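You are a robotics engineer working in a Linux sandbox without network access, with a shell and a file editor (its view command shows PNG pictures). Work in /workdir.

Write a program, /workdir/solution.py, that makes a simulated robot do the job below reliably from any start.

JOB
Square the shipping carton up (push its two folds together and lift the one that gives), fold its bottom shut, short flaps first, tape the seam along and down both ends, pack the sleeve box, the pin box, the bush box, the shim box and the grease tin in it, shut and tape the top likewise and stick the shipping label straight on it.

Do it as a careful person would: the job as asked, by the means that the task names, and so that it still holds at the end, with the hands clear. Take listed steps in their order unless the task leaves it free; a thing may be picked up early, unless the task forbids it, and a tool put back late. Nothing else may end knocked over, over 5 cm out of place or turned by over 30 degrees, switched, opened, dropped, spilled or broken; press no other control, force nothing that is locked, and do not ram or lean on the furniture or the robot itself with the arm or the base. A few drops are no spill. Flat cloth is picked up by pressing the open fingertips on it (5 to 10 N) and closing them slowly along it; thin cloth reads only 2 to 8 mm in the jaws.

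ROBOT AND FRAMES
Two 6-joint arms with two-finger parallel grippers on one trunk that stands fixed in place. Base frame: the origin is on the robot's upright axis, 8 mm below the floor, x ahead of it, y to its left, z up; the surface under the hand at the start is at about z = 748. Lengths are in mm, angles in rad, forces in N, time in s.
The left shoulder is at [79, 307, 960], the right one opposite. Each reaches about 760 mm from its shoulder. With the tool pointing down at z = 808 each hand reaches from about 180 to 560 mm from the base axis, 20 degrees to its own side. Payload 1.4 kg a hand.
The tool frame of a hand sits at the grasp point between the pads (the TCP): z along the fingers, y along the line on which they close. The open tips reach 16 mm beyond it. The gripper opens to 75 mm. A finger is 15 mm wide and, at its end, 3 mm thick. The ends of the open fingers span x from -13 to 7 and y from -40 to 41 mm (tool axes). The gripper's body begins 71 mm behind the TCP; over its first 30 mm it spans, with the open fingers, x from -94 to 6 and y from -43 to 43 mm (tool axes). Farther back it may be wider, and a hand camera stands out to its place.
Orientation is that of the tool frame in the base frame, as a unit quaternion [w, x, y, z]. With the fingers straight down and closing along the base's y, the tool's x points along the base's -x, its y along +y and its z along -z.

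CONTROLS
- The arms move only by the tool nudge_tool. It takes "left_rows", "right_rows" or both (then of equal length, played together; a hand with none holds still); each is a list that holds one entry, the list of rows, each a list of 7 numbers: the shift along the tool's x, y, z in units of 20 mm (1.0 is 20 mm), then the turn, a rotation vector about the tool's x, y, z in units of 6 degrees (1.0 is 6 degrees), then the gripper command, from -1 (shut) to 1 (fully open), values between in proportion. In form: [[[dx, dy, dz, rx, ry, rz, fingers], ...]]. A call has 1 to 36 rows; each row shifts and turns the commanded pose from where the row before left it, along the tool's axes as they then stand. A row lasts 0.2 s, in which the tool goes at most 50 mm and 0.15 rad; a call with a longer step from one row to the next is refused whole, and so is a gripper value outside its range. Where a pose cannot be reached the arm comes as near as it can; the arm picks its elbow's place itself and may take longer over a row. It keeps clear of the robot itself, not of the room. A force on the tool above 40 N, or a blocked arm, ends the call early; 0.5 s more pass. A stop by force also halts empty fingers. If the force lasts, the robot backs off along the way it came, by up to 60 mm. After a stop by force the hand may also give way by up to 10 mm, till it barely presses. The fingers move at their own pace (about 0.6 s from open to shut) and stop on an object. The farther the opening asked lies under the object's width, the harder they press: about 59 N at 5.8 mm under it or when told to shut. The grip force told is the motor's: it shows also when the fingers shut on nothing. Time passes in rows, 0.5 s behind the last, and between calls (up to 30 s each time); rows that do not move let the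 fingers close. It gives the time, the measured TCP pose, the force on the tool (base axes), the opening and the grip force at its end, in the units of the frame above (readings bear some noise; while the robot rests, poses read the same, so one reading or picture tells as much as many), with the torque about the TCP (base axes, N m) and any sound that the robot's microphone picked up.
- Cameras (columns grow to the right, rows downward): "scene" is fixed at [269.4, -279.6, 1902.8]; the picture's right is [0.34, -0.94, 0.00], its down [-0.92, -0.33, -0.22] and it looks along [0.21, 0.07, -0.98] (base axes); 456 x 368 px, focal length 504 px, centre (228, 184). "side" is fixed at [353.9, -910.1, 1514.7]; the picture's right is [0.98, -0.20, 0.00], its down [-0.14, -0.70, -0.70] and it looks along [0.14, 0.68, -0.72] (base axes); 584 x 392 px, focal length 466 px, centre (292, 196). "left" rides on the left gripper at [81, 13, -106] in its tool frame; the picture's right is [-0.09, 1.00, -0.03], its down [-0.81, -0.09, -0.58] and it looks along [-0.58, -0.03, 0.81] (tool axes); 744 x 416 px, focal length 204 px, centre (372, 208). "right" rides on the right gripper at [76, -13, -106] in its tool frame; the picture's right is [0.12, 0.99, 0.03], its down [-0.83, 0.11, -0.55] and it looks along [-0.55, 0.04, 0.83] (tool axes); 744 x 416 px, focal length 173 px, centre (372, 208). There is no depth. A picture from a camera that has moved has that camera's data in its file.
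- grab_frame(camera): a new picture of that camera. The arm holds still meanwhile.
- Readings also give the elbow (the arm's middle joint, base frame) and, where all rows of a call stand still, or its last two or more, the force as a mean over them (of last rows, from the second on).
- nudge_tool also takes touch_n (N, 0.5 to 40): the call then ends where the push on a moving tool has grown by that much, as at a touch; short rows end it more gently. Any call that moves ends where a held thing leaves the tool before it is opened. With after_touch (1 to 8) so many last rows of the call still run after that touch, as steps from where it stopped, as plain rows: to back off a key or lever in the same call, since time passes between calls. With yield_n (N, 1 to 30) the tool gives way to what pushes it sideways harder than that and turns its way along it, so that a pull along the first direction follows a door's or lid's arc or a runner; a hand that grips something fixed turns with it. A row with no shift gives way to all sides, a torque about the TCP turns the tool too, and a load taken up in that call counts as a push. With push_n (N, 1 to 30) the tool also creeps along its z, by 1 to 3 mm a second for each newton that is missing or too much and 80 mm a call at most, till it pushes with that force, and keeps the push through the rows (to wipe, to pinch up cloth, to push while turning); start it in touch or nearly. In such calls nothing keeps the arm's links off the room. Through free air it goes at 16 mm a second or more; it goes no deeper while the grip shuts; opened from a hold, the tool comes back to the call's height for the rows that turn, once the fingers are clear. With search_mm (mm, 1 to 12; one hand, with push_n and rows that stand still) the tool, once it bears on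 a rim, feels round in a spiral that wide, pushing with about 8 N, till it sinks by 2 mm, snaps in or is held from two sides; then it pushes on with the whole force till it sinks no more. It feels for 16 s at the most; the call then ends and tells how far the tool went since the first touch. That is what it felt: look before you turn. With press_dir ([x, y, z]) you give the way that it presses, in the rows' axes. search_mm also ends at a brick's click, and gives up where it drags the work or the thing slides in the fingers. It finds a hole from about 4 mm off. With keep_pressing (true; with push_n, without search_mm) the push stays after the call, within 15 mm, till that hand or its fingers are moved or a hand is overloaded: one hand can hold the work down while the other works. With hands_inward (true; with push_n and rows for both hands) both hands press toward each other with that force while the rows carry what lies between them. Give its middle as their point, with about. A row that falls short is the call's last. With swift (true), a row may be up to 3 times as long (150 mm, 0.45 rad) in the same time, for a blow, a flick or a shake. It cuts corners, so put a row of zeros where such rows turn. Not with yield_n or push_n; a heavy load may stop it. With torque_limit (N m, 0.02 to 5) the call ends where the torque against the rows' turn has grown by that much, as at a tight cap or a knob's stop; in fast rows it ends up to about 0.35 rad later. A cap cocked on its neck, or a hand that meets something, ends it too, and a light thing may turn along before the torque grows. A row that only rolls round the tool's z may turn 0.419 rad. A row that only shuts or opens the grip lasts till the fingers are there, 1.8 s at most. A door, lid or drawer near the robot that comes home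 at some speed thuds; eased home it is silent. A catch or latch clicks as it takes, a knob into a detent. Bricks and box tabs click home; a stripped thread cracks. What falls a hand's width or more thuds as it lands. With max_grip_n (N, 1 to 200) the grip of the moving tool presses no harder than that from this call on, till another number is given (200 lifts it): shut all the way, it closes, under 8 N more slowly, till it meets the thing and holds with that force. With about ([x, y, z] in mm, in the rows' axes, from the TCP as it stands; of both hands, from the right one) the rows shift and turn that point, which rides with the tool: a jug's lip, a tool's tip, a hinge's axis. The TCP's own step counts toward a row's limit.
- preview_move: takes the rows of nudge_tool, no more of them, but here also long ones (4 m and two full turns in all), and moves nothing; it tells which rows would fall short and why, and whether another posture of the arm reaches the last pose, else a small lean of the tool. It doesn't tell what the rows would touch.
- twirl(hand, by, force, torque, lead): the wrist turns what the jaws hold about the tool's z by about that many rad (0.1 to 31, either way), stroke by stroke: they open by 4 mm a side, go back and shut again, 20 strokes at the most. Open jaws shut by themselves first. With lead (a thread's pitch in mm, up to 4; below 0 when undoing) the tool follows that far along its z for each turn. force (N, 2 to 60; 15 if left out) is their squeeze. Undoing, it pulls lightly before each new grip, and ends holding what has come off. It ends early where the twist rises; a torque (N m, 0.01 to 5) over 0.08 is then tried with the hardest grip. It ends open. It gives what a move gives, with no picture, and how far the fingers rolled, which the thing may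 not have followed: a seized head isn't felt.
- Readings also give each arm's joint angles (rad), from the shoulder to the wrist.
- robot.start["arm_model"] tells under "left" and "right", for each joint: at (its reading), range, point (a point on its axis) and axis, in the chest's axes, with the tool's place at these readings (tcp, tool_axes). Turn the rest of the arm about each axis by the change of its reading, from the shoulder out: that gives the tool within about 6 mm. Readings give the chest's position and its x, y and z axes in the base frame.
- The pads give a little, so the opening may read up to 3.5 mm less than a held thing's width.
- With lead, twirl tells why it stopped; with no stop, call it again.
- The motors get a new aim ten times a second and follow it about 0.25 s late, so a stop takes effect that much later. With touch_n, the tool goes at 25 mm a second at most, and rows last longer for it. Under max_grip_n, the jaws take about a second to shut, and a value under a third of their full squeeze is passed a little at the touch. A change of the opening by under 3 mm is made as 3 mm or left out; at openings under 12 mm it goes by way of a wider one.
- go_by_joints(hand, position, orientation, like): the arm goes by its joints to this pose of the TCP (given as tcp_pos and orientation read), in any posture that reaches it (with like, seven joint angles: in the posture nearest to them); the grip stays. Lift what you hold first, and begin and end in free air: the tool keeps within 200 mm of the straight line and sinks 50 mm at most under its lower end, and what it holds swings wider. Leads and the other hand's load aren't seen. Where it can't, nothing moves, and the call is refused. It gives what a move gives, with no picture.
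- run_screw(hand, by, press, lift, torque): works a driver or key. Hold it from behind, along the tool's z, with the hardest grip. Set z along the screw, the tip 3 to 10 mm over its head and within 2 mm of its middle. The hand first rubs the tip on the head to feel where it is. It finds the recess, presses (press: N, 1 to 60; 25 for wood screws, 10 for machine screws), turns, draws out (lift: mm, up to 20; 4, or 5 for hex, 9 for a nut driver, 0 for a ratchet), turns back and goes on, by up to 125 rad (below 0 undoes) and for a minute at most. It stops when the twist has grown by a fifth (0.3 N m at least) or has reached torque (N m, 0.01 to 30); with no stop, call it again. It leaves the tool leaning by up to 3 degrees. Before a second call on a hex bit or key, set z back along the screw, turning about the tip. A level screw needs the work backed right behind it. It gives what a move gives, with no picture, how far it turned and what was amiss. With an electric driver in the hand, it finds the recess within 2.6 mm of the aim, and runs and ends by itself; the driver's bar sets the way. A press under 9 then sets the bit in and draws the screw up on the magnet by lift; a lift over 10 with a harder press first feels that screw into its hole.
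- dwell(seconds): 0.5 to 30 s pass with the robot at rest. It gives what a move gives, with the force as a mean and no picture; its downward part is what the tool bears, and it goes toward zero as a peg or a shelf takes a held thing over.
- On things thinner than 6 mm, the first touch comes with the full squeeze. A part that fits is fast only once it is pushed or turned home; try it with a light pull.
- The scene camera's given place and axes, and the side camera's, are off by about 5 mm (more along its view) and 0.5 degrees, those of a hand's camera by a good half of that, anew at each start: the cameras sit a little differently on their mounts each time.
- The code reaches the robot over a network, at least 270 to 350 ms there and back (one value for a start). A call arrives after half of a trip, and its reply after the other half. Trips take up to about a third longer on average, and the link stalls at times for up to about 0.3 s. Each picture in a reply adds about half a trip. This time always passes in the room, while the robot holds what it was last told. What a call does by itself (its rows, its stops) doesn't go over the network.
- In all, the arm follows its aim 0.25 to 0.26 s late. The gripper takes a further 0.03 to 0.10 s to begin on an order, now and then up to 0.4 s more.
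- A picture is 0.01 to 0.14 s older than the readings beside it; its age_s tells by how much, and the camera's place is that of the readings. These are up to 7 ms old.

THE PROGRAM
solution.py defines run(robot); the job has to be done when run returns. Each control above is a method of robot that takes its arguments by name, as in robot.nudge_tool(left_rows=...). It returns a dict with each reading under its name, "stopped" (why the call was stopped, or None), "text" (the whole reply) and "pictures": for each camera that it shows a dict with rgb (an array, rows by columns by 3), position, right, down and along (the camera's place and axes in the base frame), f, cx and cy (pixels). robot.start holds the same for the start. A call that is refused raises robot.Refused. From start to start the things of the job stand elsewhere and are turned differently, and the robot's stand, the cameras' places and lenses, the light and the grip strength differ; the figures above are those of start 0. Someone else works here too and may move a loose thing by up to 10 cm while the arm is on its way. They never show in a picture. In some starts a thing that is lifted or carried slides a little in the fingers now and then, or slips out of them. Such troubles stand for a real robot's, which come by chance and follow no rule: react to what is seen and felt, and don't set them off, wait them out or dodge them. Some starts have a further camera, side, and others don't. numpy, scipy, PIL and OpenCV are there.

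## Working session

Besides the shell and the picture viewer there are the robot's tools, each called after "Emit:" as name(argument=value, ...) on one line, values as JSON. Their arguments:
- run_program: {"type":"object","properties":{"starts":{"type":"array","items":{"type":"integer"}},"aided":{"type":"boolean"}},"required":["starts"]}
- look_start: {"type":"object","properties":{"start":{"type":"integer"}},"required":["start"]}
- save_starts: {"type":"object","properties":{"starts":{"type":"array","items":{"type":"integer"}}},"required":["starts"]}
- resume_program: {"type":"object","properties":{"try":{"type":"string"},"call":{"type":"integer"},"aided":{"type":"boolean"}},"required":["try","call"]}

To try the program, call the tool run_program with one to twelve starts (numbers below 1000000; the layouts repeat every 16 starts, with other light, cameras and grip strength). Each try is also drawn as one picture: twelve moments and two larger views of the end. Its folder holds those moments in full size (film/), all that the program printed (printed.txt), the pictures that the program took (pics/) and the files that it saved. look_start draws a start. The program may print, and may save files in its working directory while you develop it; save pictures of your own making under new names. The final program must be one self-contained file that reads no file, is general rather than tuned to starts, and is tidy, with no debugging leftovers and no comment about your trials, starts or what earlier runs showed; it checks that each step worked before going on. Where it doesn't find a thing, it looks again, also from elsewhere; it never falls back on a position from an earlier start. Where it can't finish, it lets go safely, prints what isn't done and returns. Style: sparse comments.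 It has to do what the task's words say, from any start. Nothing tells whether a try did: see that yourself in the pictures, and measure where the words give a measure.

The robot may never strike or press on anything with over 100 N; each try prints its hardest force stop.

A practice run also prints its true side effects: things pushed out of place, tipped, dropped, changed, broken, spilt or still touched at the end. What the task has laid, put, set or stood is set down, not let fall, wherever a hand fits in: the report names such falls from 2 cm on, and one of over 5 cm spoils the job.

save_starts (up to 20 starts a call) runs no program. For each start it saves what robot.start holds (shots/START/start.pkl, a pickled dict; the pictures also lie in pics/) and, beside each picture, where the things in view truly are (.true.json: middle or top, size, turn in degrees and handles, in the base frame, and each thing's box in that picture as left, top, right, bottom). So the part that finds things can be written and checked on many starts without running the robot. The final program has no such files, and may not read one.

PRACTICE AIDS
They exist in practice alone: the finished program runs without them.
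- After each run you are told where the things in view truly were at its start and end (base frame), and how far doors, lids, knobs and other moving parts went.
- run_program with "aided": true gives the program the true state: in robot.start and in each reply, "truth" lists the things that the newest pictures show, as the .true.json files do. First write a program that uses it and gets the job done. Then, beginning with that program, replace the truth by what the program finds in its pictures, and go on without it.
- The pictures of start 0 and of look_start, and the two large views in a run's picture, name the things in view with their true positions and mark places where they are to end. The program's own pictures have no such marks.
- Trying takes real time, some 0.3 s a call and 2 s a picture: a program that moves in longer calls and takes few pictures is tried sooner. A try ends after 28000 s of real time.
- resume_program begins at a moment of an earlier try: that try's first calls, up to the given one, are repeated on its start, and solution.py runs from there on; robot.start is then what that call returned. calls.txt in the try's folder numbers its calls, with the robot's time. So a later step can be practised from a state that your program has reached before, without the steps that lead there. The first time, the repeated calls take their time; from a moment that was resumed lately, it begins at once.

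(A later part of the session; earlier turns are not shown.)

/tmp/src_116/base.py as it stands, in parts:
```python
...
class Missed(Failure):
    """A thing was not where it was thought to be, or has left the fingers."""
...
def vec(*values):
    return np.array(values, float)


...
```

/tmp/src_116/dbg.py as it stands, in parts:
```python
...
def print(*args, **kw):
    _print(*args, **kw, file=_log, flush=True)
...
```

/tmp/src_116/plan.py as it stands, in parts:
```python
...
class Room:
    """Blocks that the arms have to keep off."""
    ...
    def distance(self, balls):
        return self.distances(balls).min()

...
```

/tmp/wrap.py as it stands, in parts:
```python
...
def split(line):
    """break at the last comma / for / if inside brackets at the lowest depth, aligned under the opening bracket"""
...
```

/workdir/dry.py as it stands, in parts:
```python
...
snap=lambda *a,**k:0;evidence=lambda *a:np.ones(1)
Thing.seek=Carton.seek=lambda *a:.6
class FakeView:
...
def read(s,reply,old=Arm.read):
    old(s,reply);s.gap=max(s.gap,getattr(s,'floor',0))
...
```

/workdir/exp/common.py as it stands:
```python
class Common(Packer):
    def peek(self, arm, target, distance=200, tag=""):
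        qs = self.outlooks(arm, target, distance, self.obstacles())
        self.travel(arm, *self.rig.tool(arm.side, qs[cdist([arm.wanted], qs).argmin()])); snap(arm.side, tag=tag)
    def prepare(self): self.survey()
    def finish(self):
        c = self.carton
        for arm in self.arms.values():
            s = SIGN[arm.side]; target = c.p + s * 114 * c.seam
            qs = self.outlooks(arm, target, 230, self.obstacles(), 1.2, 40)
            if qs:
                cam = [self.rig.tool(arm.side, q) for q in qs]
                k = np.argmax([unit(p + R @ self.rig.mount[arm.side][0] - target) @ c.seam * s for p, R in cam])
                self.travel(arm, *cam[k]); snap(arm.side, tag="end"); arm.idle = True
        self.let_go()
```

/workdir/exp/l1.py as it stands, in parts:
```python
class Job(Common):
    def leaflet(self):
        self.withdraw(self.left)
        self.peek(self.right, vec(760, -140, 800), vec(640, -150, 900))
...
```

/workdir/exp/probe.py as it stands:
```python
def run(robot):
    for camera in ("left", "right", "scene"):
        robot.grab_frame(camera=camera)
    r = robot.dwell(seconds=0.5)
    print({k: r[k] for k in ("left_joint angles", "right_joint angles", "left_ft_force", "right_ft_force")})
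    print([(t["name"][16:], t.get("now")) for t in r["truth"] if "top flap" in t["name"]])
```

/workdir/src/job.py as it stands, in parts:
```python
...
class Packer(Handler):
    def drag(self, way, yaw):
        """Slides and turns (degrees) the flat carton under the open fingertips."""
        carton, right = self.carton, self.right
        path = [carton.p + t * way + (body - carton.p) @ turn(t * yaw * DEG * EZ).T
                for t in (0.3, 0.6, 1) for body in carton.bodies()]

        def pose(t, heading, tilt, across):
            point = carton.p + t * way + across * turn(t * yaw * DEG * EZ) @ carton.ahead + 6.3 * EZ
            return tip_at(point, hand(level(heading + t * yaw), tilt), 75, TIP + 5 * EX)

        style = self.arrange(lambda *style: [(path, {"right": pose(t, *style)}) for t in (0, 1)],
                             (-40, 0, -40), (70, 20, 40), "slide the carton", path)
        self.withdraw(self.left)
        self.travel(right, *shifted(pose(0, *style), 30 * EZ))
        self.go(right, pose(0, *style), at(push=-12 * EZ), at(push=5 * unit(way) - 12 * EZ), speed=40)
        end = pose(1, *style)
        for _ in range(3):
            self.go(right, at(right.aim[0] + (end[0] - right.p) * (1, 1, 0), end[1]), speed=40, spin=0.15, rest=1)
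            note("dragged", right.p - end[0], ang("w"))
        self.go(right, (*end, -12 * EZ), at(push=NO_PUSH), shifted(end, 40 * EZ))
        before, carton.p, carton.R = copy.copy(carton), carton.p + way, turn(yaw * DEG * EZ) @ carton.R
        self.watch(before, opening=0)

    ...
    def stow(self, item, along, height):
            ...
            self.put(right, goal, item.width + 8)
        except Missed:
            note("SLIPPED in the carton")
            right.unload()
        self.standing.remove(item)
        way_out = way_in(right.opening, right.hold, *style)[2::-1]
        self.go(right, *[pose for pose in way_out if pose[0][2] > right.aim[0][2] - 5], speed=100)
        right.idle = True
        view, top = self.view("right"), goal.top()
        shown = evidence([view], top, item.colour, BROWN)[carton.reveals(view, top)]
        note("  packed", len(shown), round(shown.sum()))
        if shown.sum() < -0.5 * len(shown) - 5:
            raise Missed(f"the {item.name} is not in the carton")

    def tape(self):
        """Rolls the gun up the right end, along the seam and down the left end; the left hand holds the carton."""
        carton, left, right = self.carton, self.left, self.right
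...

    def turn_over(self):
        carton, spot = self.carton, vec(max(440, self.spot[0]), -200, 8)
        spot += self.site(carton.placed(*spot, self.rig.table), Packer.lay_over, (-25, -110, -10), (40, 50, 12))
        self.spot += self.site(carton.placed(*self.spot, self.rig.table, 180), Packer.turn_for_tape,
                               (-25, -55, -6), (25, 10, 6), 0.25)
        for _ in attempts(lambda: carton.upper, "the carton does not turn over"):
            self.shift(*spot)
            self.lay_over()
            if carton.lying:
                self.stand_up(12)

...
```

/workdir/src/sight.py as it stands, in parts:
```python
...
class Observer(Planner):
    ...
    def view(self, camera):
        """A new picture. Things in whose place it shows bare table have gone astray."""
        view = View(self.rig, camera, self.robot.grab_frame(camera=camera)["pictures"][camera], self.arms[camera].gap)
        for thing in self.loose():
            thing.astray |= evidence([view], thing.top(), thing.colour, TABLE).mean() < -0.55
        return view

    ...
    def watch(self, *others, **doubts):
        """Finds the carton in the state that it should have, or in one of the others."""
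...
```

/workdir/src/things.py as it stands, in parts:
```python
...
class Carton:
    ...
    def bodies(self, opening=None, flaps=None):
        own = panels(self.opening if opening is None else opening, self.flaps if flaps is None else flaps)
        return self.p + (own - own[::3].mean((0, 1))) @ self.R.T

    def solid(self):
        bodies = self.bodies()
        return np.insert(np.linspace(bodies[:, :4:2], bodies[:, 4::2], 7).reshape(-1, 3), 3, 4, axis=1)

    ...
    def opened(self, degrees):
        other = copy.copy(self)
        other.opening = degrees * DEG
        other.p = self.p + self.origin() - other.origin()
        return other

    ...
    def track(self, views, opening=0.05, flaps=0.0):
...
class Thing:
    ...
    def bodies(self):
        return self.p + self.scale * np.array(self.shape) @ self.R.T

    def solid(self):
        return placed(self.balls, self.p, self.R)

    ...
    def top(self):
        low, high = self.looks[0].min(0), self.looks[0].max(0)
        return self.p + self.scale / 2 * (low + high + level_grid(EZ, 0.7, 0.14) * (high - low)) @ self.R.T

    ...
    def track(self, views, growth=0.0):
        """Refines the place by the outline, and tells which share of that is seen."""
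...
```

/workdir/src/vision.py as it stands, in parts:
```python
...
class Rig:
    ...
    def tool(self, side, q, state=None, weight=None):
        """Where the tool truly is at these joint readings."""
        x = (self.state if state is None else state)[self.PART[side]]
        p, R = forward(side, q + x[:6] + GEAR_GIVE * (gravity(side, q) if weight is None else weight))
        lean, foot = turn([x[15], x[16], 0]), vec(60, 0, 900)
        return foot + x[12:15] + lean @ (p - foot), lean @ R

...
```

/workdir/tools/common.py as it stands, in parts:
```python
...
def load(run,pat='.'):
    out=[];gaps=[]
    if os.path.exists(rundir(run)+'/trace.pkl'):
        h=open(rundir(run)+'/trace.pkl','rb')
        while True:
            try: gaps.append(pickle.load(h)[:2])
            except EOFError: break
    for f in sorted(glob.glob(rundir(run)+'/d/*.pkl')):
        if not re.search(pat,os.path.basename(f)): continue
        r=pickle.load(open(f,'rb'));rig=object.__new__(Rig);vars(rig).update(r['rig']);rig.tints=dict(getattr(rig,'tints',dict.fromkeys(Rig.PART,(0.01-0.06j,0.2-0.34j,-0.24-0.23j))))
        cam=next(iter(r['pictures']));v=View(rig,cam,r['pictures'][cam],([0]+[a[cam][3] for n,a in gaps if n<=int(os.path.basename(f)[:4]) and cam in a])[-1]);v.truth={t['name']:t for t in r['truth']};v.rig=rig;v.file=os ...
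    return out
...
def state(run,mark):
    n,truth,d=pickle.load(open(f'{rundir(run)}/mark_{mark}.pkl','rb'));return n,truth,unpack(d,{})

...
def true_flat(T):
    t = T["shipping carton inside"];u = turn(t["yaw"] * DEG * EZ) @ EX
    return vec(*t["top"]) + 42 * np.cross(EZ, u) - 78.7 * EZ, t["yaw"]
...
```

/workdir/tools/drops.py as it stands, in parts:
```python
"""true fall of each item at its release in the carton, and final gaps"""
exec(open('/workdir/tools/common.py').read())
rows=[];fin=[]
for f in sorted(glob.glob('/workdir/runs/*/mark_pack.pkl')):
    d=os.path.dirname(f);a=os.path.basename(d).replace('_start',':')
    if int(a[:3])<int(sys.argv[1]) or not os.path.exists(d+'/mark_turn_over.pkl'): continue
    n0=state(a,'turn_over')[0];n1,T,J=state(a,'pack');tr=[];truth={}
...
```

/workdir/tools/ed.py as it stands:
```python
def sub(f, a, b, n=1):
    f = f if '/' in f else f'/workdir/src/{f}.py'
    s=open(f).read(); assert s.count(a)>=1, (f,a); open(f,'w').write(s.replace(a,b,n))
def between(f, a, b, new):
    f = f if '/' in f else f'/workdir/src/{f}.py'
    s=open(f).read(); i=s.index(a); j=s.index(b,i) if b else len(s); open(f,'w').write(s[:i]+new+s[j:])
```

```bash
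cd /workdir && sed -i "s/^Thing.seek=Carton.seek=lambda \*a:.6/Thing.seek=Carton.seek=Carton.check_flap=lambda *a:.6\nCarton.reveals=lambda *a:slice(None)/" dry.py && grep -n "seek\|exec(open" fuzz* | head; cat > /tmp/t3.py <<'E'
exec(open('/workdir/tools/common.py').read())
out=[]
for f in sorted(glob.glob('/workdir/runs/1*/mark_pack.pkl')):
    d=os.path.dirname(f);a=os.path.basename(d).replace('_start',':')
    if not os.path.exists(d+'/mark_turn_over.pkl'): continue
    n0,T,J=state(a,'turn_over');n1=state(a,'pack')[0];c=J.carton
    ns=[os.path.basename(x)[:4] for x in glob.glob(d+'/d/*right*') if n0<int(os.path.basename(x)[:4])<n1-4]
    for v in load(a,'^('+'|'.join(ns)+')'):
        p=J.rig.tool('right',v.joints)[0]-c.p
        if np.linalg.norm(p[:2])<90 and 130<p[2]<200:
            g=copy.copy(c);s=g.track([v]);t=v.truth.get('shipping carton inside');m=np.linalg.norm(vec(*t['top'])-T['shipping carton inside']['top']) if t else np.nan
            out.append((s,np.linalg.norm(g.p-c.p),m))
            if m>4: print(a,v.file,np.round(out[-1],2).tolist())
np.set_printoptions(precision=2);print(len(out),np.nanpercentile(out,[0,5,50,90,97],axis=0))
E
OMP_NUM_THREADS=1 python3 /tmp/t3.py & for r in 116:222 099:78 118:236 101:92; do OMP_NUM_THREADS=1 ./dry.py $r:turn_over --to=pack -v | grep "pack the \(bush\|shim\|pin\)\|cpu" | cut -c9-175; done; wait
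```

```text
 pin box [19.  -1.  -0.9  1.1  7.1] 0.33 0.33 6r link | 0.34 6r ball[-85, 34, -81]@[470, -262, 878] | 0.42 5r ball[-82, 37, -62]@[474, -264, 899]
 bush box [ 8.6 -0.5 -0.4 12.   8.3] 0.77 
 shim box [ 8.   1.  -0.8  1.6  8.6] 0.37 0.37 6r ball[18, 0, -127]@[442, -286, 925] | 0.62 0 value | 1.02 1 value
turn_over pac3 pac3 PI pac GR pac BU pac3 SH 117c 285s cpu16
101:86 0362_right [0.48, 8.67, 8.06]
101:86 0398_right [0.67, 3.08, 8.06]
101:86 0412_right [0.65, 2.65, 7.21]
101:86 0446_right [0.79, 7.49, 7.21]
101:86 0459_right [0.71, 7.06, 7.21]
101:86 0493_right [0.66, 6.1, 7.21]
101:86 0507_right [0.67, 9.65, 7.21]
101:86 0540_right [0.61, 6.8, 7.21]
104:5001 0398_right [0.56, 12.81, 7.21]
104:5001 0411_right [0.68, 6.66, 7.21]
104:5001 0420_right [0.68, 3.64, 5.66]
104:5001 0454_right [0.68, 6.79, 5.66]
104:5001 0466_right [0.69, 8.41, 5.66]
104:5001 0501_right [0.65, 3.81, 5.66]
104:5001 0516_right [0.6, 5.8, 5.66]
104:5001 0549_right [0.46, 14.87, 5.66]
104:5001 0562_right [0.52, 7.44, 5.66]
104:5003 0514_right [0.5, 10.09, 9.85]
104:5003 0530_right [0.34, 10.07, 9.85]
104:5003 0539_right [0.55, 12.6, 9.85]
104:5003 0549_right [0.64, 12.41, 9.85]
104:5003 0563_right [0.87, 10.54, 9.85]
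104:5003 0604_right [0.17, 8.83, 9.85]
104:5007 0449_right [0.82, 5.89, 8.0]
104:5007 0481_right [0.87, 9.04, 8.0]
104:5007 0492_right [0.88, 9.54, 8.0]
104:5007 0525_right [0.77, 9.93, 8.0]
104:5007 0540_right [0.73, 7.94, 8.0]
104:5007 0579_right [0.52, 5.0, 8.0]
104:5007 0591_right [0.91, 4.95, 8.0]
107:213 0391_right [0.66, 1.59, 5.39]
107:213 0406_right [0.71, 8.19, 5.39]
107:213 0419_right [0.59, 1.78, 5.39]
107:213 0463_right [0.7, 2.83, 5.39]
107:213 0471_right [0.59, 1.29, 5.39]
107:213 0498_right [0.63, 5.07, 5.39]
107:213 0510_right [0.7, 5.46, 5.39]
107:213 0540_right [0.26, 5.06, 5.39]
107:213 0554_right [0.53, 4.15, 5.39]
116:218 0468_right [0.59, 3.79, 4.12]
116:218 0503_right [0.74, 4.83, 4.12]
116:218 0511_right [0.76, 4.15, 4.12]
116:218 0541_right [0.64, 5.25, 4.12]
116:218 0555_right [0.61, 4.05, 4.12]
116:218 0589_right [0.25, 3.74, 4.12]
116:218 0602_right [0.52, 2.97, 4.12]
118:233 0484_right [0.74, 11.9, 4.47]
118:233 0498_right [0.7, 2.59, 4.47]
118:236 0560_right [0.56, 29.8, 30.02]
118:236 0575_right [0.71, 20.82, 28.3]
118:236 0577_right [0.53, 26.69, 28.3]
295 [[ 0.07  0.03  0.  ]
 [ 0.31  0.61  0.  ]
 [ 0.67  3.01  0.  ]
 [ 0.79  8.31  5.66]
 [ 0.87 15.5   8.38]]
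 pin box [23.6 -0.9 -0.3  3.5  6.1] 0.36 0.36 6r ball[88, 14, -120]@[394, -101, 849] | 0.36 6r link | 0.39 5r ball[-82, -37, -62]@[413, -286, 904]
 bush box [ 8.3 -1.  -0.4 11.7  7.2] 0.78 
 shim box [  8.    1.   -0.8 -12.   16. ] 0.39 0.39 6r ball[18, 0, -127]@[452, -284, 926] | 0.61 0 value | 1.07 5r J6
urn_over pac3 pac3 PI pac6 GR pac BU pac3 SH 121c 296s cpu15
 pin box [24.2 -0.4 -0.3  2.7  0.3] 0.36 0.36 6r ball[88, -14, -120]@[369, -112, 855] | 0.36 6r link | 0.42 5r ball[-82, 37, -62]@[482, -260, 911]
 bush box [ 8.4 -1.  -0.3 10.2  4.3] 0.8 
 shim box [ 8.   0.1 -0.9 -4.3 16. ] 0.37 0.37 6r ball[18, 0, -127]@[453, -285, 932] | 0.55 0 value | 0.90 2r J6
turn_over pac3 SL4 tak4 pac3 pac GR pac BU pac3 SH 121c 294s cpu17
 pin box [25.6 -0.4 -0.   3.3  2.8] 0.36 0.36 6r ball[88, -14, -120]@[364, -108, 852] | 0.36 6r link | 0.40 5r ball[-82, 37, -62]@[485, -249, 913]
 bush box [ 8.5 -1.  -0.4 11.5  7.6] 0.75 
 shim box [  8.    0.1  -0.7 -10.9   6.9] 0.33 0.33 6r ball[18, 0, -127]@[457, -276, 933] | 0.63 0 value | 0.78 5r J6
urn_over pac2 SL pac3 pac pac BU pac3 SH 105c 258s cpu14
```

```bash
cd /workdir && python3 - <<'E'
exec(open('/workdir/tools/ed.py').read())
sub('job','''        view, top = self.view("right"), goal.top()
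''','''        view, top, latest = self.view("right"), goal.top(), copy.copy(carton)
''')
sub('job','''            raise Missed(f"the {item.name} is not in the carton")
''','''            raise Missed(f"the {item.name} is not in the carton")
        if latest.track([view]) < 0.3 or np.linalg.norm(latest.p - carton.p) > 7:
            self.watch(flaps=[[0], [0.1]])
''')
E
grep -B1 -A3 "  roll" runs/118_start233/log.txt | cut -c1-150; grep -h "roll 3" runs/118_start23[5-7]/log.txt | cut -c1-150; sed -n '/== seal_bottom/,/== turn_over/p' runs/118_start233/log.txt | grep "site\|watch" | cut -c1-140
```

```text
move the carton [78.  39.6  0.  32.7 48.6 13.5  0.9] 0.9 
  roll 1 ltf=7.1 rtf=0.0 ftf=? ktf=? in [470, -190, 933, -78] tilt 103 [-1.9 -3.7  3.8] [-0.7  2.1  1.6]
  roll 2 ltf=7.1 rtf=0.0 ftf=? ktf=? in [487, -186, 937, -79] tilt 118 [-1.8 -2.4  3.1] [-0.2  3.3  3.9]
  roll 3 ltf=7.1 rtf=0.0 ftf=? ktf=? in [500, -185, 931, -79] tilt 133 [-3.  -2.8  5.1] [-0.2  2.4  3.9]
  roll 4 ltf=7.1 rtf=0.0 ftf=? ktf=? in [513, -183, 902, -79] tilt 148 [-1.2 -2.2  6.3] [1.  3.5 3. ]
  roll 5 ltf=7.1 rtf=0.0 ftf=? ktf=? in [518, -182, 868, -79] tilt 164 [-5.1 -2.8  1.7] [-0.3  2.7  3.4]
  roll 6 ltf=7.1 rtf=0.0 ftf=? ktf=? in [521, -179, 820, -79] tilt 180 [-5.5 -0.2 -3.1] [-0.5  5.1  1.4]
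w=87.6 in [521, -179, 820, -79] tilt 180 [-5.5 -0.2 -3.1] [-0.5  5.1  1.4]
watch [ 471.1 -197.7  825.6] [-2.4 -1.6] 0.5 88.0 [ 2. -0. -2.  6.] [0.9, 0.87, 0.65] w=87.6 in [523, -180, 819, -80] tilt 180
stand the carton up [  1.4 -21.7] 0.92 
  roll 3 ltf=-0.0 rtf=0.0 ftf=? ktf=? in [508, -195, 921, -79] tilt 133 [-6.3 -2.  -0.2] [5.1 1.5 7.6]
  roll 3 ltf=0.0 rtf=? ftf=0.8 ktf=? in [502, -180, 919, -78] tilt 132 [ 0.3 -1.   3.4] [-1.1  3.2  3.2]
  roll 3 ltf=1.2 rtf=0.0 ftf=? ktf=? in [512, -281, 920, -76] tilt 132 [-3.1 -3.3  5.1] [-1.8  3.8  1.4]
watch [ 439.9 -201.3  868.6] [-0.1 -1.3] 0.7 87.7 [88. 90. 88. 90.] [0.85, 0.81, 0.81] w=87.6 in [450, -190, 906, -80] tilt 90
watch [ 471.1 -197.7  825.6] [-2.4 -1.6] 0.5 88.0 [ 2. -0. -2.  6.] [0.9, 0.87, 0.65] w=87.6 in [523, -180, 819, -80] tilt 180
watch [ 412.1 -184.1  796. ] [-7.9  0.9] 0.4 87.5 [-1. -0.  0.  8.] [0.52, 0.48] w=87.6 in [420, -172, 748, -71] tilt 90
```

```bash
cd /workdir && cat > tools/bent.py <<'E'
"""calls at which top flaps get bent before packing ends"""
exec(open('/workdir/tools/common.py').read())
for f in sorted(glob.glob('/workdir/runs/*/mark_pack.pkl')):
    d=os.path.dirname(f);a=os.path.basename(d).replace('_start',':')
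    if int(a[:3])<int(sys.argv[1]): continue
    marks=[(int(l.split()[3]),l.split()[1]) for l in open(d+'/log.txt') if l.startswith('==')];n1=dict((b,a) for a,b in marks)['pack'];old={};out=[]
    with open(d+'/trace.pkl','rb') as h:
        while True:
            try: n,arms,fresh=pickle.load(h)
            except EOFError: break
            if n>n1: break
            for k,t in fresh.items():
                if 'top flap' in k:
                    if abs(t['now'])>max(old.get(k,0)+3,6): out.append(f"{k.split()[2]}={t['now']:.0f}@{n}({min(m for m in marks if m[0]>=n)[1]}-{min(m for m in marks if m[0]>=n)[0]-n})");old[k]=abs(t['now'])
    if out: print(a,*out)
E
python3 tools/bent.py 95
```

```text
098:51 front=6@431(turn_over-7)
099:73 back=-6@154(square-9) back=-10@155(square-8) left=7@160(square-3)
099:75 back=-8@166(square-9)
099:78 front=7@378(turn_over-6)
100:80 front=8@408(turn_over-7)
100:87 front=7@330(turn_over-6)
102:90 left=9@164(square-8)
104:5001 left=7@150(square-4)
104:97 front=6@383(turn_over-6)
116:218 right=-8@592(pack-16)
116:221 front=7@360(turn_over-8)
118:233 left=7@211(square-3)
118:236 left=-25@535(pack-47) right=-13@563(pack-19) right=-18@565(pack-17)
```

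```bash
cd /workdir && cat > /tmp/t4.py <<'E'
exec(open('/workdir/tools/common.py').read())
res={}
for f in sorted(glob.glob('/workdir/runs/*/mark_square.pkl')):
    d=os.path.dirname(f);a=os.path.basename(d).replace('_start',':')
    if int(a[:3])<95: continue
    J=state(a,'square')[2];dr='slide the carton' in open(d+'/log.txt').read()
    res.setdefault(int(a.split(':')[1])%16,[]).append(f"{a.split(':')[1]}:{Room(J.label.bodies(),J.leaflet.bodies()).distance(J.carton.opened(135).solid()):.0f}"+'d'*dr)
for k in sorted(res): print(k,*res[k],end=' | ')
E
python3 /tmp/t4.py; sed -n 1,241p src/plan.py
```

```text
0 48:17 80:22 | 1 65:-2d 97:-4d 97:10d | 2 82:0 210:-2 | 3 51:-5 83:-5 83:-5 5011:-5d | 4 84:59 | 5 69:-5d 69:-16d 213:-8d 229:-5d | 6 86:3 | 7 87:30d 215:29d | 8 56:-5 104:-3 | 9 73:-18d 5001:-12d 233:-7d | 10 90:-11d 218:-2d | 11 75:-14d 5003:1d 235:6d | 12 92:8 236:6 | 13 61:-5d 109:-5d 221:-5d 237:-4d | 14 46:-5d 78:69d 94:45d 94:46d 222:67d | 15 47:-5 63:-5 5007:-5 | FINGER = np.vstack([np.linspace((5.5, 1.5, 14, 1.5), (2, 5.5, -20, 5.5), 7),
                    np.linspace((-1.5, 1.5, 14, 1.5), (-28, 5.5, -20, 5.5), 8),
                    np.linspace((-13, 5, -15, 5), (-22, 9, -40, 9), 3),
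                    np.linspace((0, 7, -30, 7), (-8, 16, -58, 16), 3),
                    np.linspace((-36, 7, -30, 7), (-45, 16, -58, 16), 3),
                    [(-28, 16, -58, 16), (-62, 10, -54, 10), (-82, 10, -62, 10)]])
PALM = np.vstack([[(x, y, -81, 14) for x in np.linspace(-85, -4, 5) for y in np.linspace(-34, 34, 4)],
                  np.linspace((-44, 0, -105, 31), (-44, 0, -185, 33), 4),
                  np.linspace((0, 0, -127, 13), (70, 0, -127, 13), 5)])


@functools.lru_cache
def hand_balls(opening):
    """The hand as balls (x, y, z, radius) in the tool's axes."""
    finger = FINGER + (0, opening / 2, 0, 0)
    return np.vstack([finger, finger * (1, -1, 1, 1), PALM, [(88, y, -120, 20) for y in (-14, 14)]])


def arm_balls(side, q):
    shoulder, elbow, wrist, hand = arm_points(side, q)
    radial, pitch = vec(math.cos(q[0]), SIGN[side] * math.sin(q[0]), 0), q[1] + q[2]
    bow = elbow - 60 * (math.cos(pitch) * radial - math.sin(pitch) * EZ)
    motor = hand - 67 * (math.cos(pitch + q[3]) * radial - math.sin(pitch + q[3]) * EZ)
    shares = np.arange(7)[:, None] / 6
    points = np.vstack([shoulder + shares * (elbow - shoulder), bow + shares * (wrist - bow),
                        (wrist + motor) / 2, motor, (wrist + hand) / 2, (60, -300 * SIGN[side], 930)])
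    return np.column_stack([points, [48] + [38] * 5 + [46] + [36] * 8 + [30, 36, 45]])


def placed(balls, p, R):
    return np.column_stack([p + balls[:, :3] @ R.T, balls[:, 3]])


class Room:
    """Blocks that the arms have to keep off."""

    def __init__(self, *groups):
        blocks = np.concatenate([np.reshape(blocks, (-1, 8, 3)) for blocks in groups])
        edges = (blocks[:, (4, 2, 1)] - blocks[:, :1]).swapaxes(0, 1)
        self.half = np.linalg.norm(edges, axis=2, keepdims=True) / 2
        self.axes = edges / self.half / 2
        self.middle = (self.axes * blocks[:, 0]).sum(2, keepdims=True) + self.half

    def distance(self, balls):
        return self.distances(balls).min()

    def distances(self, balls):
        beyond = np.abs(self.axes @ balls[:, :3].T - self.middle) - self.half
        return (np.sqrt((np.maximum(beyond, 0) ** 2).sum(0)) + np.minimum(beyond.max(0), 0)).min(0) - balls[:, 3]


def ball_distance(a, b):
    return (cdist(a[:, :3], b[:, :3]) - a[:, 3:] - b[:, 3]).min()


LINK_ROOM = vec(0, 0, 0, 20)
STAND = Room([block(vec(-150, -460, 500), deep * EX, 920 * EY, high * EZ) for deep, high in ((280, 402), (297, 350))])


def self_distance(hand, links):
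    """How far an arm stays from the stand and from its own shoulder."""
    return min(STAND.distance(hand) - 3, STAND.distance(links[7:-1]) - 28,
               ball_distance(hand, links[[0, 1, 2, 3, 4, -1]]) + 8)


class Planner(Body):
    def balls(self, arm, q, opening=None):
        own = np.vstack([hand_balls(arm.opening if opening is None else opening), arm.carried])
        return placed(own, *self.rig.tool(arm.side, q, weight=USUAL_WEIGHT)), arm_balls(arm.side, q)

    def partner(self, arm):
        return self.left if arm is self.right else self.right

    def judge(self, arm, blocks, opening=None):
        """A function that tells how far a posture stays from the blocks, the stand and the other arm."""
        room, partner = Room(blocks), self.partner(arm)
        hand2, links2 = self.balls(partner, partner.wanted)
        others = np.vstack([hand2, links2 + LINK_ROOM])

        def clearance(q):
            hand, links = self.balls(arm, q, opening)
            return min(room.distance(np.vstack([hand, self.rig.forearm(arm.side, q)])), self_distance(hand, links),
                       ball_distance(np.vstack([hand, links + LINK_ROOM]), others))
        return clearance

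    def comfort(self, blocks, poses, clutter, floor):
        """How freely the arms stand at these poses: 1 is ample, under 0 they touch something or fall short."""
        postures = {side: self.rig.posture(side, *pose[:2], exact=False) for side, pose in poses.items()}
        worst = min(map(margin, postures.values())) / 0.3
        if worst <= floor:
            return worst
        room, real, commanded = Room(blocks, clutter), [], []
        for side, q in postures.items():
            arm, (p, R, opening, push) = self.arms[side], at(*poses[side])
            own = np.vstack([hand_balls(opening), arm.carried])
            from_tips = np.linalg.norm((own[:, :3] - arm.edge[0]) @ (np.eye(3) - np.outer(*2 * arm.edge[1:])), axis=1)
            hand, links = placed(own, p, R), arm_balls(side, q)
            worst = min(worst, (room.distances(hand) / np.clip(0.12 * from_tips, 1, 15))[from_tips > 14].min(),
                        room.distance(self.rig.forearm(side, q)) / 20, self_distance(hand, links) / 20)
            real.append(np.vstack([hand, links + LINK_ROOM]))
            if push is not None and push.any():
                strain = arm.strain(q, R, push)
                hand, links = placed(own, *forward(side, q + strain)), arm_balls(side, q + strain)
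                worst = min(worst, margin(q + strain) / 0.15, self_distance(hand, links) / 20,
                            4.3 - 4 * np.abs(strain).max() / MOST_STRAIN)
            commanded.append(np.vstack([hand, links + LINK_ROOM]))
        if len(commanded) > 1 and self.right.load:
            worst = min(worst, (ball_distance(*commanded) - 8) / 20)
        return min(worst, ball_distance(*real) / 20) if len(real) > 1 else worst

    def search(self, plan, low, high, clutter, targets=(0.7, 0.5, 0.35, 0.25, 0.2)):
        """Varies the style of a plan, which yields blocks with poses or ratings, till it is comfortable."""
        clutter = np.array(clutter)

        def rate(style, bound):
            cost, worst = 0.0, 1.0
            for step in plan(*style):
                if isinstance(step, tuple):
                    step = self.comfort(*step, clutter, 1 - (bound - cost) ** (1 / 8))
                cost, worst = cost + max(0, 1 - step) ** 8, min(worst, step)
                if cost >= 0.9999 * bound:
                    return math.inf, worst
            return cost, worst

        low, high, chance = vec(*low), vec(*high), np.random.default_rng(0)
        results, seeds, size = [], [(low + high) / 2], len(low)
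        for enough in targets:
            lowest, stride = math.inf, None
            for attempt in range(len(seeds) + 60 * size):
                if attempt < len(seeds):
                    style = seeds[attempt]
                else:
                    if stride is None:
                        reach = min(attempt / 100 + 0.05, chance.choice([0.02, 0.06, 0.15, 0.5]))
                        stride = chance.normal(0, reach, size) * (chance.permutation(size) <= chance.integers(size))
                    style = np.clip(best + (high - low) * stride, low, high)
                cost, worst = rate(style, lowest)
                if cost < lowest:
                    best, lowest, value = style, cost, worst
                else:
                    stride = None
                if value >= 0.9:
                    break
            results.append((value, *best))
            if max(results)[0] >= enough:
                break
            seeds = chance.uniform(low, high, (25 * size, size))
        return max(results)

    def swept(self, steps, side):
        """The balls of one arm at all poses of a plan."""
        poses = [step[1][side] for step in steps if isinstance(step, tuple) and side in step[1]]
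        parts = [part for p, R, opening, *_ in poses
                 for part in self.balls(self.arms[side], self.rig.posture(side, p, R), opening)]
        return np.vstack([np.zeros((0, 4)), *parts])

    def adopt(self, plan, found, what, least=0.1):
        """The style that was found for a plan. An idle arm makes way for it."""
        value, *style = found
        note(what, vec(*style), round(value, 2), explain(plan(*style), value))
        if value < least:
            raise NoRoom(f"there is no room to {what}")
        for arm in self.arms.values():
            other = self.swept(plan(*style), self.partner(arm).side)
            if arm.idle and len(other) and ball_distance(np.vstack(self.balls(arm, arm.wanted)), other) < 60:
                self.withdraw(arm)
        return style

    def route(self, arm, goal, clearance, seed):
        """Postures that lead to the goal with ample clearance, or with less where there is no such way."""
        start, side, ample = arm.wanted, arm.side, 32
        ends = [(forward(side, q)[0], clearance(q) - 1.5) for q in (start, goal)]
        tightest = min(0.05, margin(start), margin(goal)) - 0.02

        def free(a, b):
            count = 2 + int(np.abs((b - a) * (500, 500, 400, 250, 180, 120)).max() / 14)
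            for t in sorted(np.arange(1, count + 1) / count, key=lambda t: (t * 2.618) % 1):
                q = a + t * (b - a)
                p = forward(side, q)[0]
                needed = min(ample, *(room + 0.2 * np.linalg.norm(p - end) for end, room in ends))
                if margin(q) < tightest or q[1:4].sum() < 0.5 or clearance(q) < needed:
                    return False
            return True

        if free(start, goal):
            return [goal]
        chance = np.random.default_rng(seed)
        trees = [[(start, None)], [(goal, None)]]
        for attempt in range(3000):
            ample = max(15, 32 - attempt / 20)
            own, far = trees[attempt % 2], trees[1 - attempt % 2]
            node = own[0 if attempt < 8 else chance.integers(len(own))]
            p, R = forward(side, node[0])
            wild = min(1, attempt // 2 / 12)
            lift = EZ * chance.uniform(1 - wild, 1) - R[:, 2] * chance.uniform(0, wild)
            q = inverse(side, p + 90 * (lift + chance.normal(0, 0.4 * wild, 3)), R)
            if attempt > 100 and chance.random() < 0.5:
                q = node[0] + chance.normal((0, -0.15, 0, -0.1, 0, 0), 0.2)
            q = q + chance.uniform(0, wild) * (far[0][0] - q) * (chance.random(6) < 0.3)
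            q = np.clip(q, LIMITS[:, 0] + (0.08, 0.08, 0.55, 0.08, 0.08, 0.08), LIMITS[:, 1] - 0.08)
            if not free(node[0], q):
                continue
            own.append((q, node))
            for target in sorted(far, key=lambda n: np.abs(n[0] - q).sum())[:2]:
                if free(q, target[0]):
                    halves = []
                    for link in (own[-1], target):
                        halves.append([])
                        while link:
                            halves[-1].append(link[0])
                            link = link[1]
                    path = halves[attempt % 2][::-1] + halves[1 - attempt % 2]
                    for k in range(len(path) - 2, 0, -1):
                        if free(path[k - 1], path[k + 1]):
                            del path[k]
                    return path[1:]
        return None

    def travel(self, arm, p, R, opening=None, blocks=None):
        """Goes round everything to a pose."""
        goal, partner = self.rig.posture(arm.side, p, R), self.partner(arm)
        if margin(goal) < -0.1:
            raise Failure(f"the {arm.side} arm does not reach {p.round()}")
        arm.idle = False
        for attempt in range(3):
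            gap = ball_distance(np.vstack(self.balls(arm, goal)), np.vstack(self.balls(partner, partner.wanted)))
            if partner.idle and (attempt or gap < 50):
                self.withdraw(partner)
            clearance = self.judge(arm, self.obstacles() if blocks is None else blocks, opening)
            path = clearance(goal) > -6 and self.route(arm, goal, clearance, attempt)
            if path and not self.swing(**{arm.side: [(*self.rig.tool(arm.side, q), opening) for q in path]}):
                return
            note("travel again", arm.side, bool(path), round(clearance(arm.wanted)), round(clearance(goal)))
        raise Failure(f"the {arm.side} arm finds no free way to {p.round()}")

    def withdraw(self, *arms):
        for arm in arms:
            s = SIGN[arm.side]
            home = vec(270, -430 * s, 1000)
            if np.linalg.norm(arm.aim[0] - home) > 20:
                self.travel(arm, home, turn(-0.45 * s * EZ) @ turn(2.9 * EY))
```

```bash
cd /workdir && ls && wc -l src/*.py
```

```text
__pycache__
build.py
dry.py
dryall
ds
exp
film.py
fuzz
lg
ls_
mont.py
old
pics
replay.py
runs
shots
solution.py
src
start0
tools
tx
v
   134 src/base.py
   117 src/dbg.py
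   249 src/handle.py
   741 src/job.py
    15 src/main.py
   216 src/motion.py
   241 src/plan.py
   166 src/sight.py
   304 src/things.py
   275 src/vision.py
  2458 total
```

```bash
cd /workdir && cat src/main.py && cat exp/all.py && cat build.py
```

```text
def run(robot):
    packer = Packer(robot)
    steps = [("finding the things", packer.survey), ("clearing a place", packer.lay_out),
             ("squaring the carton", packer.square), ("standing it up", packer.stand_up),
             ("folding the bottom", packer.shut), ("taping the bottom", packer.seal_bottom),
             ("turning it over", packer.turn_over), ("packing", packer.pack), ("folding the top", packer.shut),
             ("taping the top", packer.seal_top), ("labelling", packer.stick_label)]
    for k, (_, step) in enumerate(steps):
        try:
            step()
            packer.anchor()
        except Exception as trouble:
            print(f"Stopped because {trouble}. Not done: {', '.join(name for name, _ in steps[k:])}.")
            break
    packer.let_go()
class Job(Common):
    pass
STEPS = "prepare lay_out square stand_up shut seal_bottom turn_over pack shut2 seal_top stick_label finish".split()
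#!/usr/bin/env python3
"""build.py exp/X.py [RUN[:start] MARK]: dev solution.py; with RUN MARK embeds the state after that step."""
import sys,glob,base64,zlib,pickle,os
lib=[f for f in ('base','vision','motion','plan','things','sight','handle','job') if os.path.exists(f'/workdir/src/{f}.py')]
parts=[open(f'/workdir/src/{f}.py').read().strip('\n') for f in lib]
if sys.argv[1]=='final':
    import re
    parts.append(open('/workdir/src/main.py').read().strip('\n'))
    parts=[re.sub(r'(?m)^ *(if .*: )?(note|tell|snap)\(.*\)\n','',re.sub(r' *def tell\(.*\n.*\n.*\n\n','',p+'\n')).rstrip('\n') for p in parts]
else: parts+=[open('/workdir/src/dbg.py').read(),open('/workdir/exp/common.py').read(),open(sys.argv[1]).read()]
if len(sys.argv)>2:
    run,*st=sys.argv[2].split(':');d=glob.glob('/workdir/runs/%03d_*%s'%(int(run),'start'+st[0] if st else ''))[0]
    raw=open(f'{d}/mark_{sys.argv[3]}.pkl','rb').read()
    parts.append(f'RESUME = ({sys.argv[3]!r}, {base64.b64encode(zlib.compress(raw))!r})')
    print('resume try',os.path.basename(d),'call',pickle.loads(raw)[0])
open('/workdir/solution.py','w').write('\n\n\n'.join(parts)+'\n')
compile(open('/workdir/solution.py').read(),'solution.py','exec')
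```

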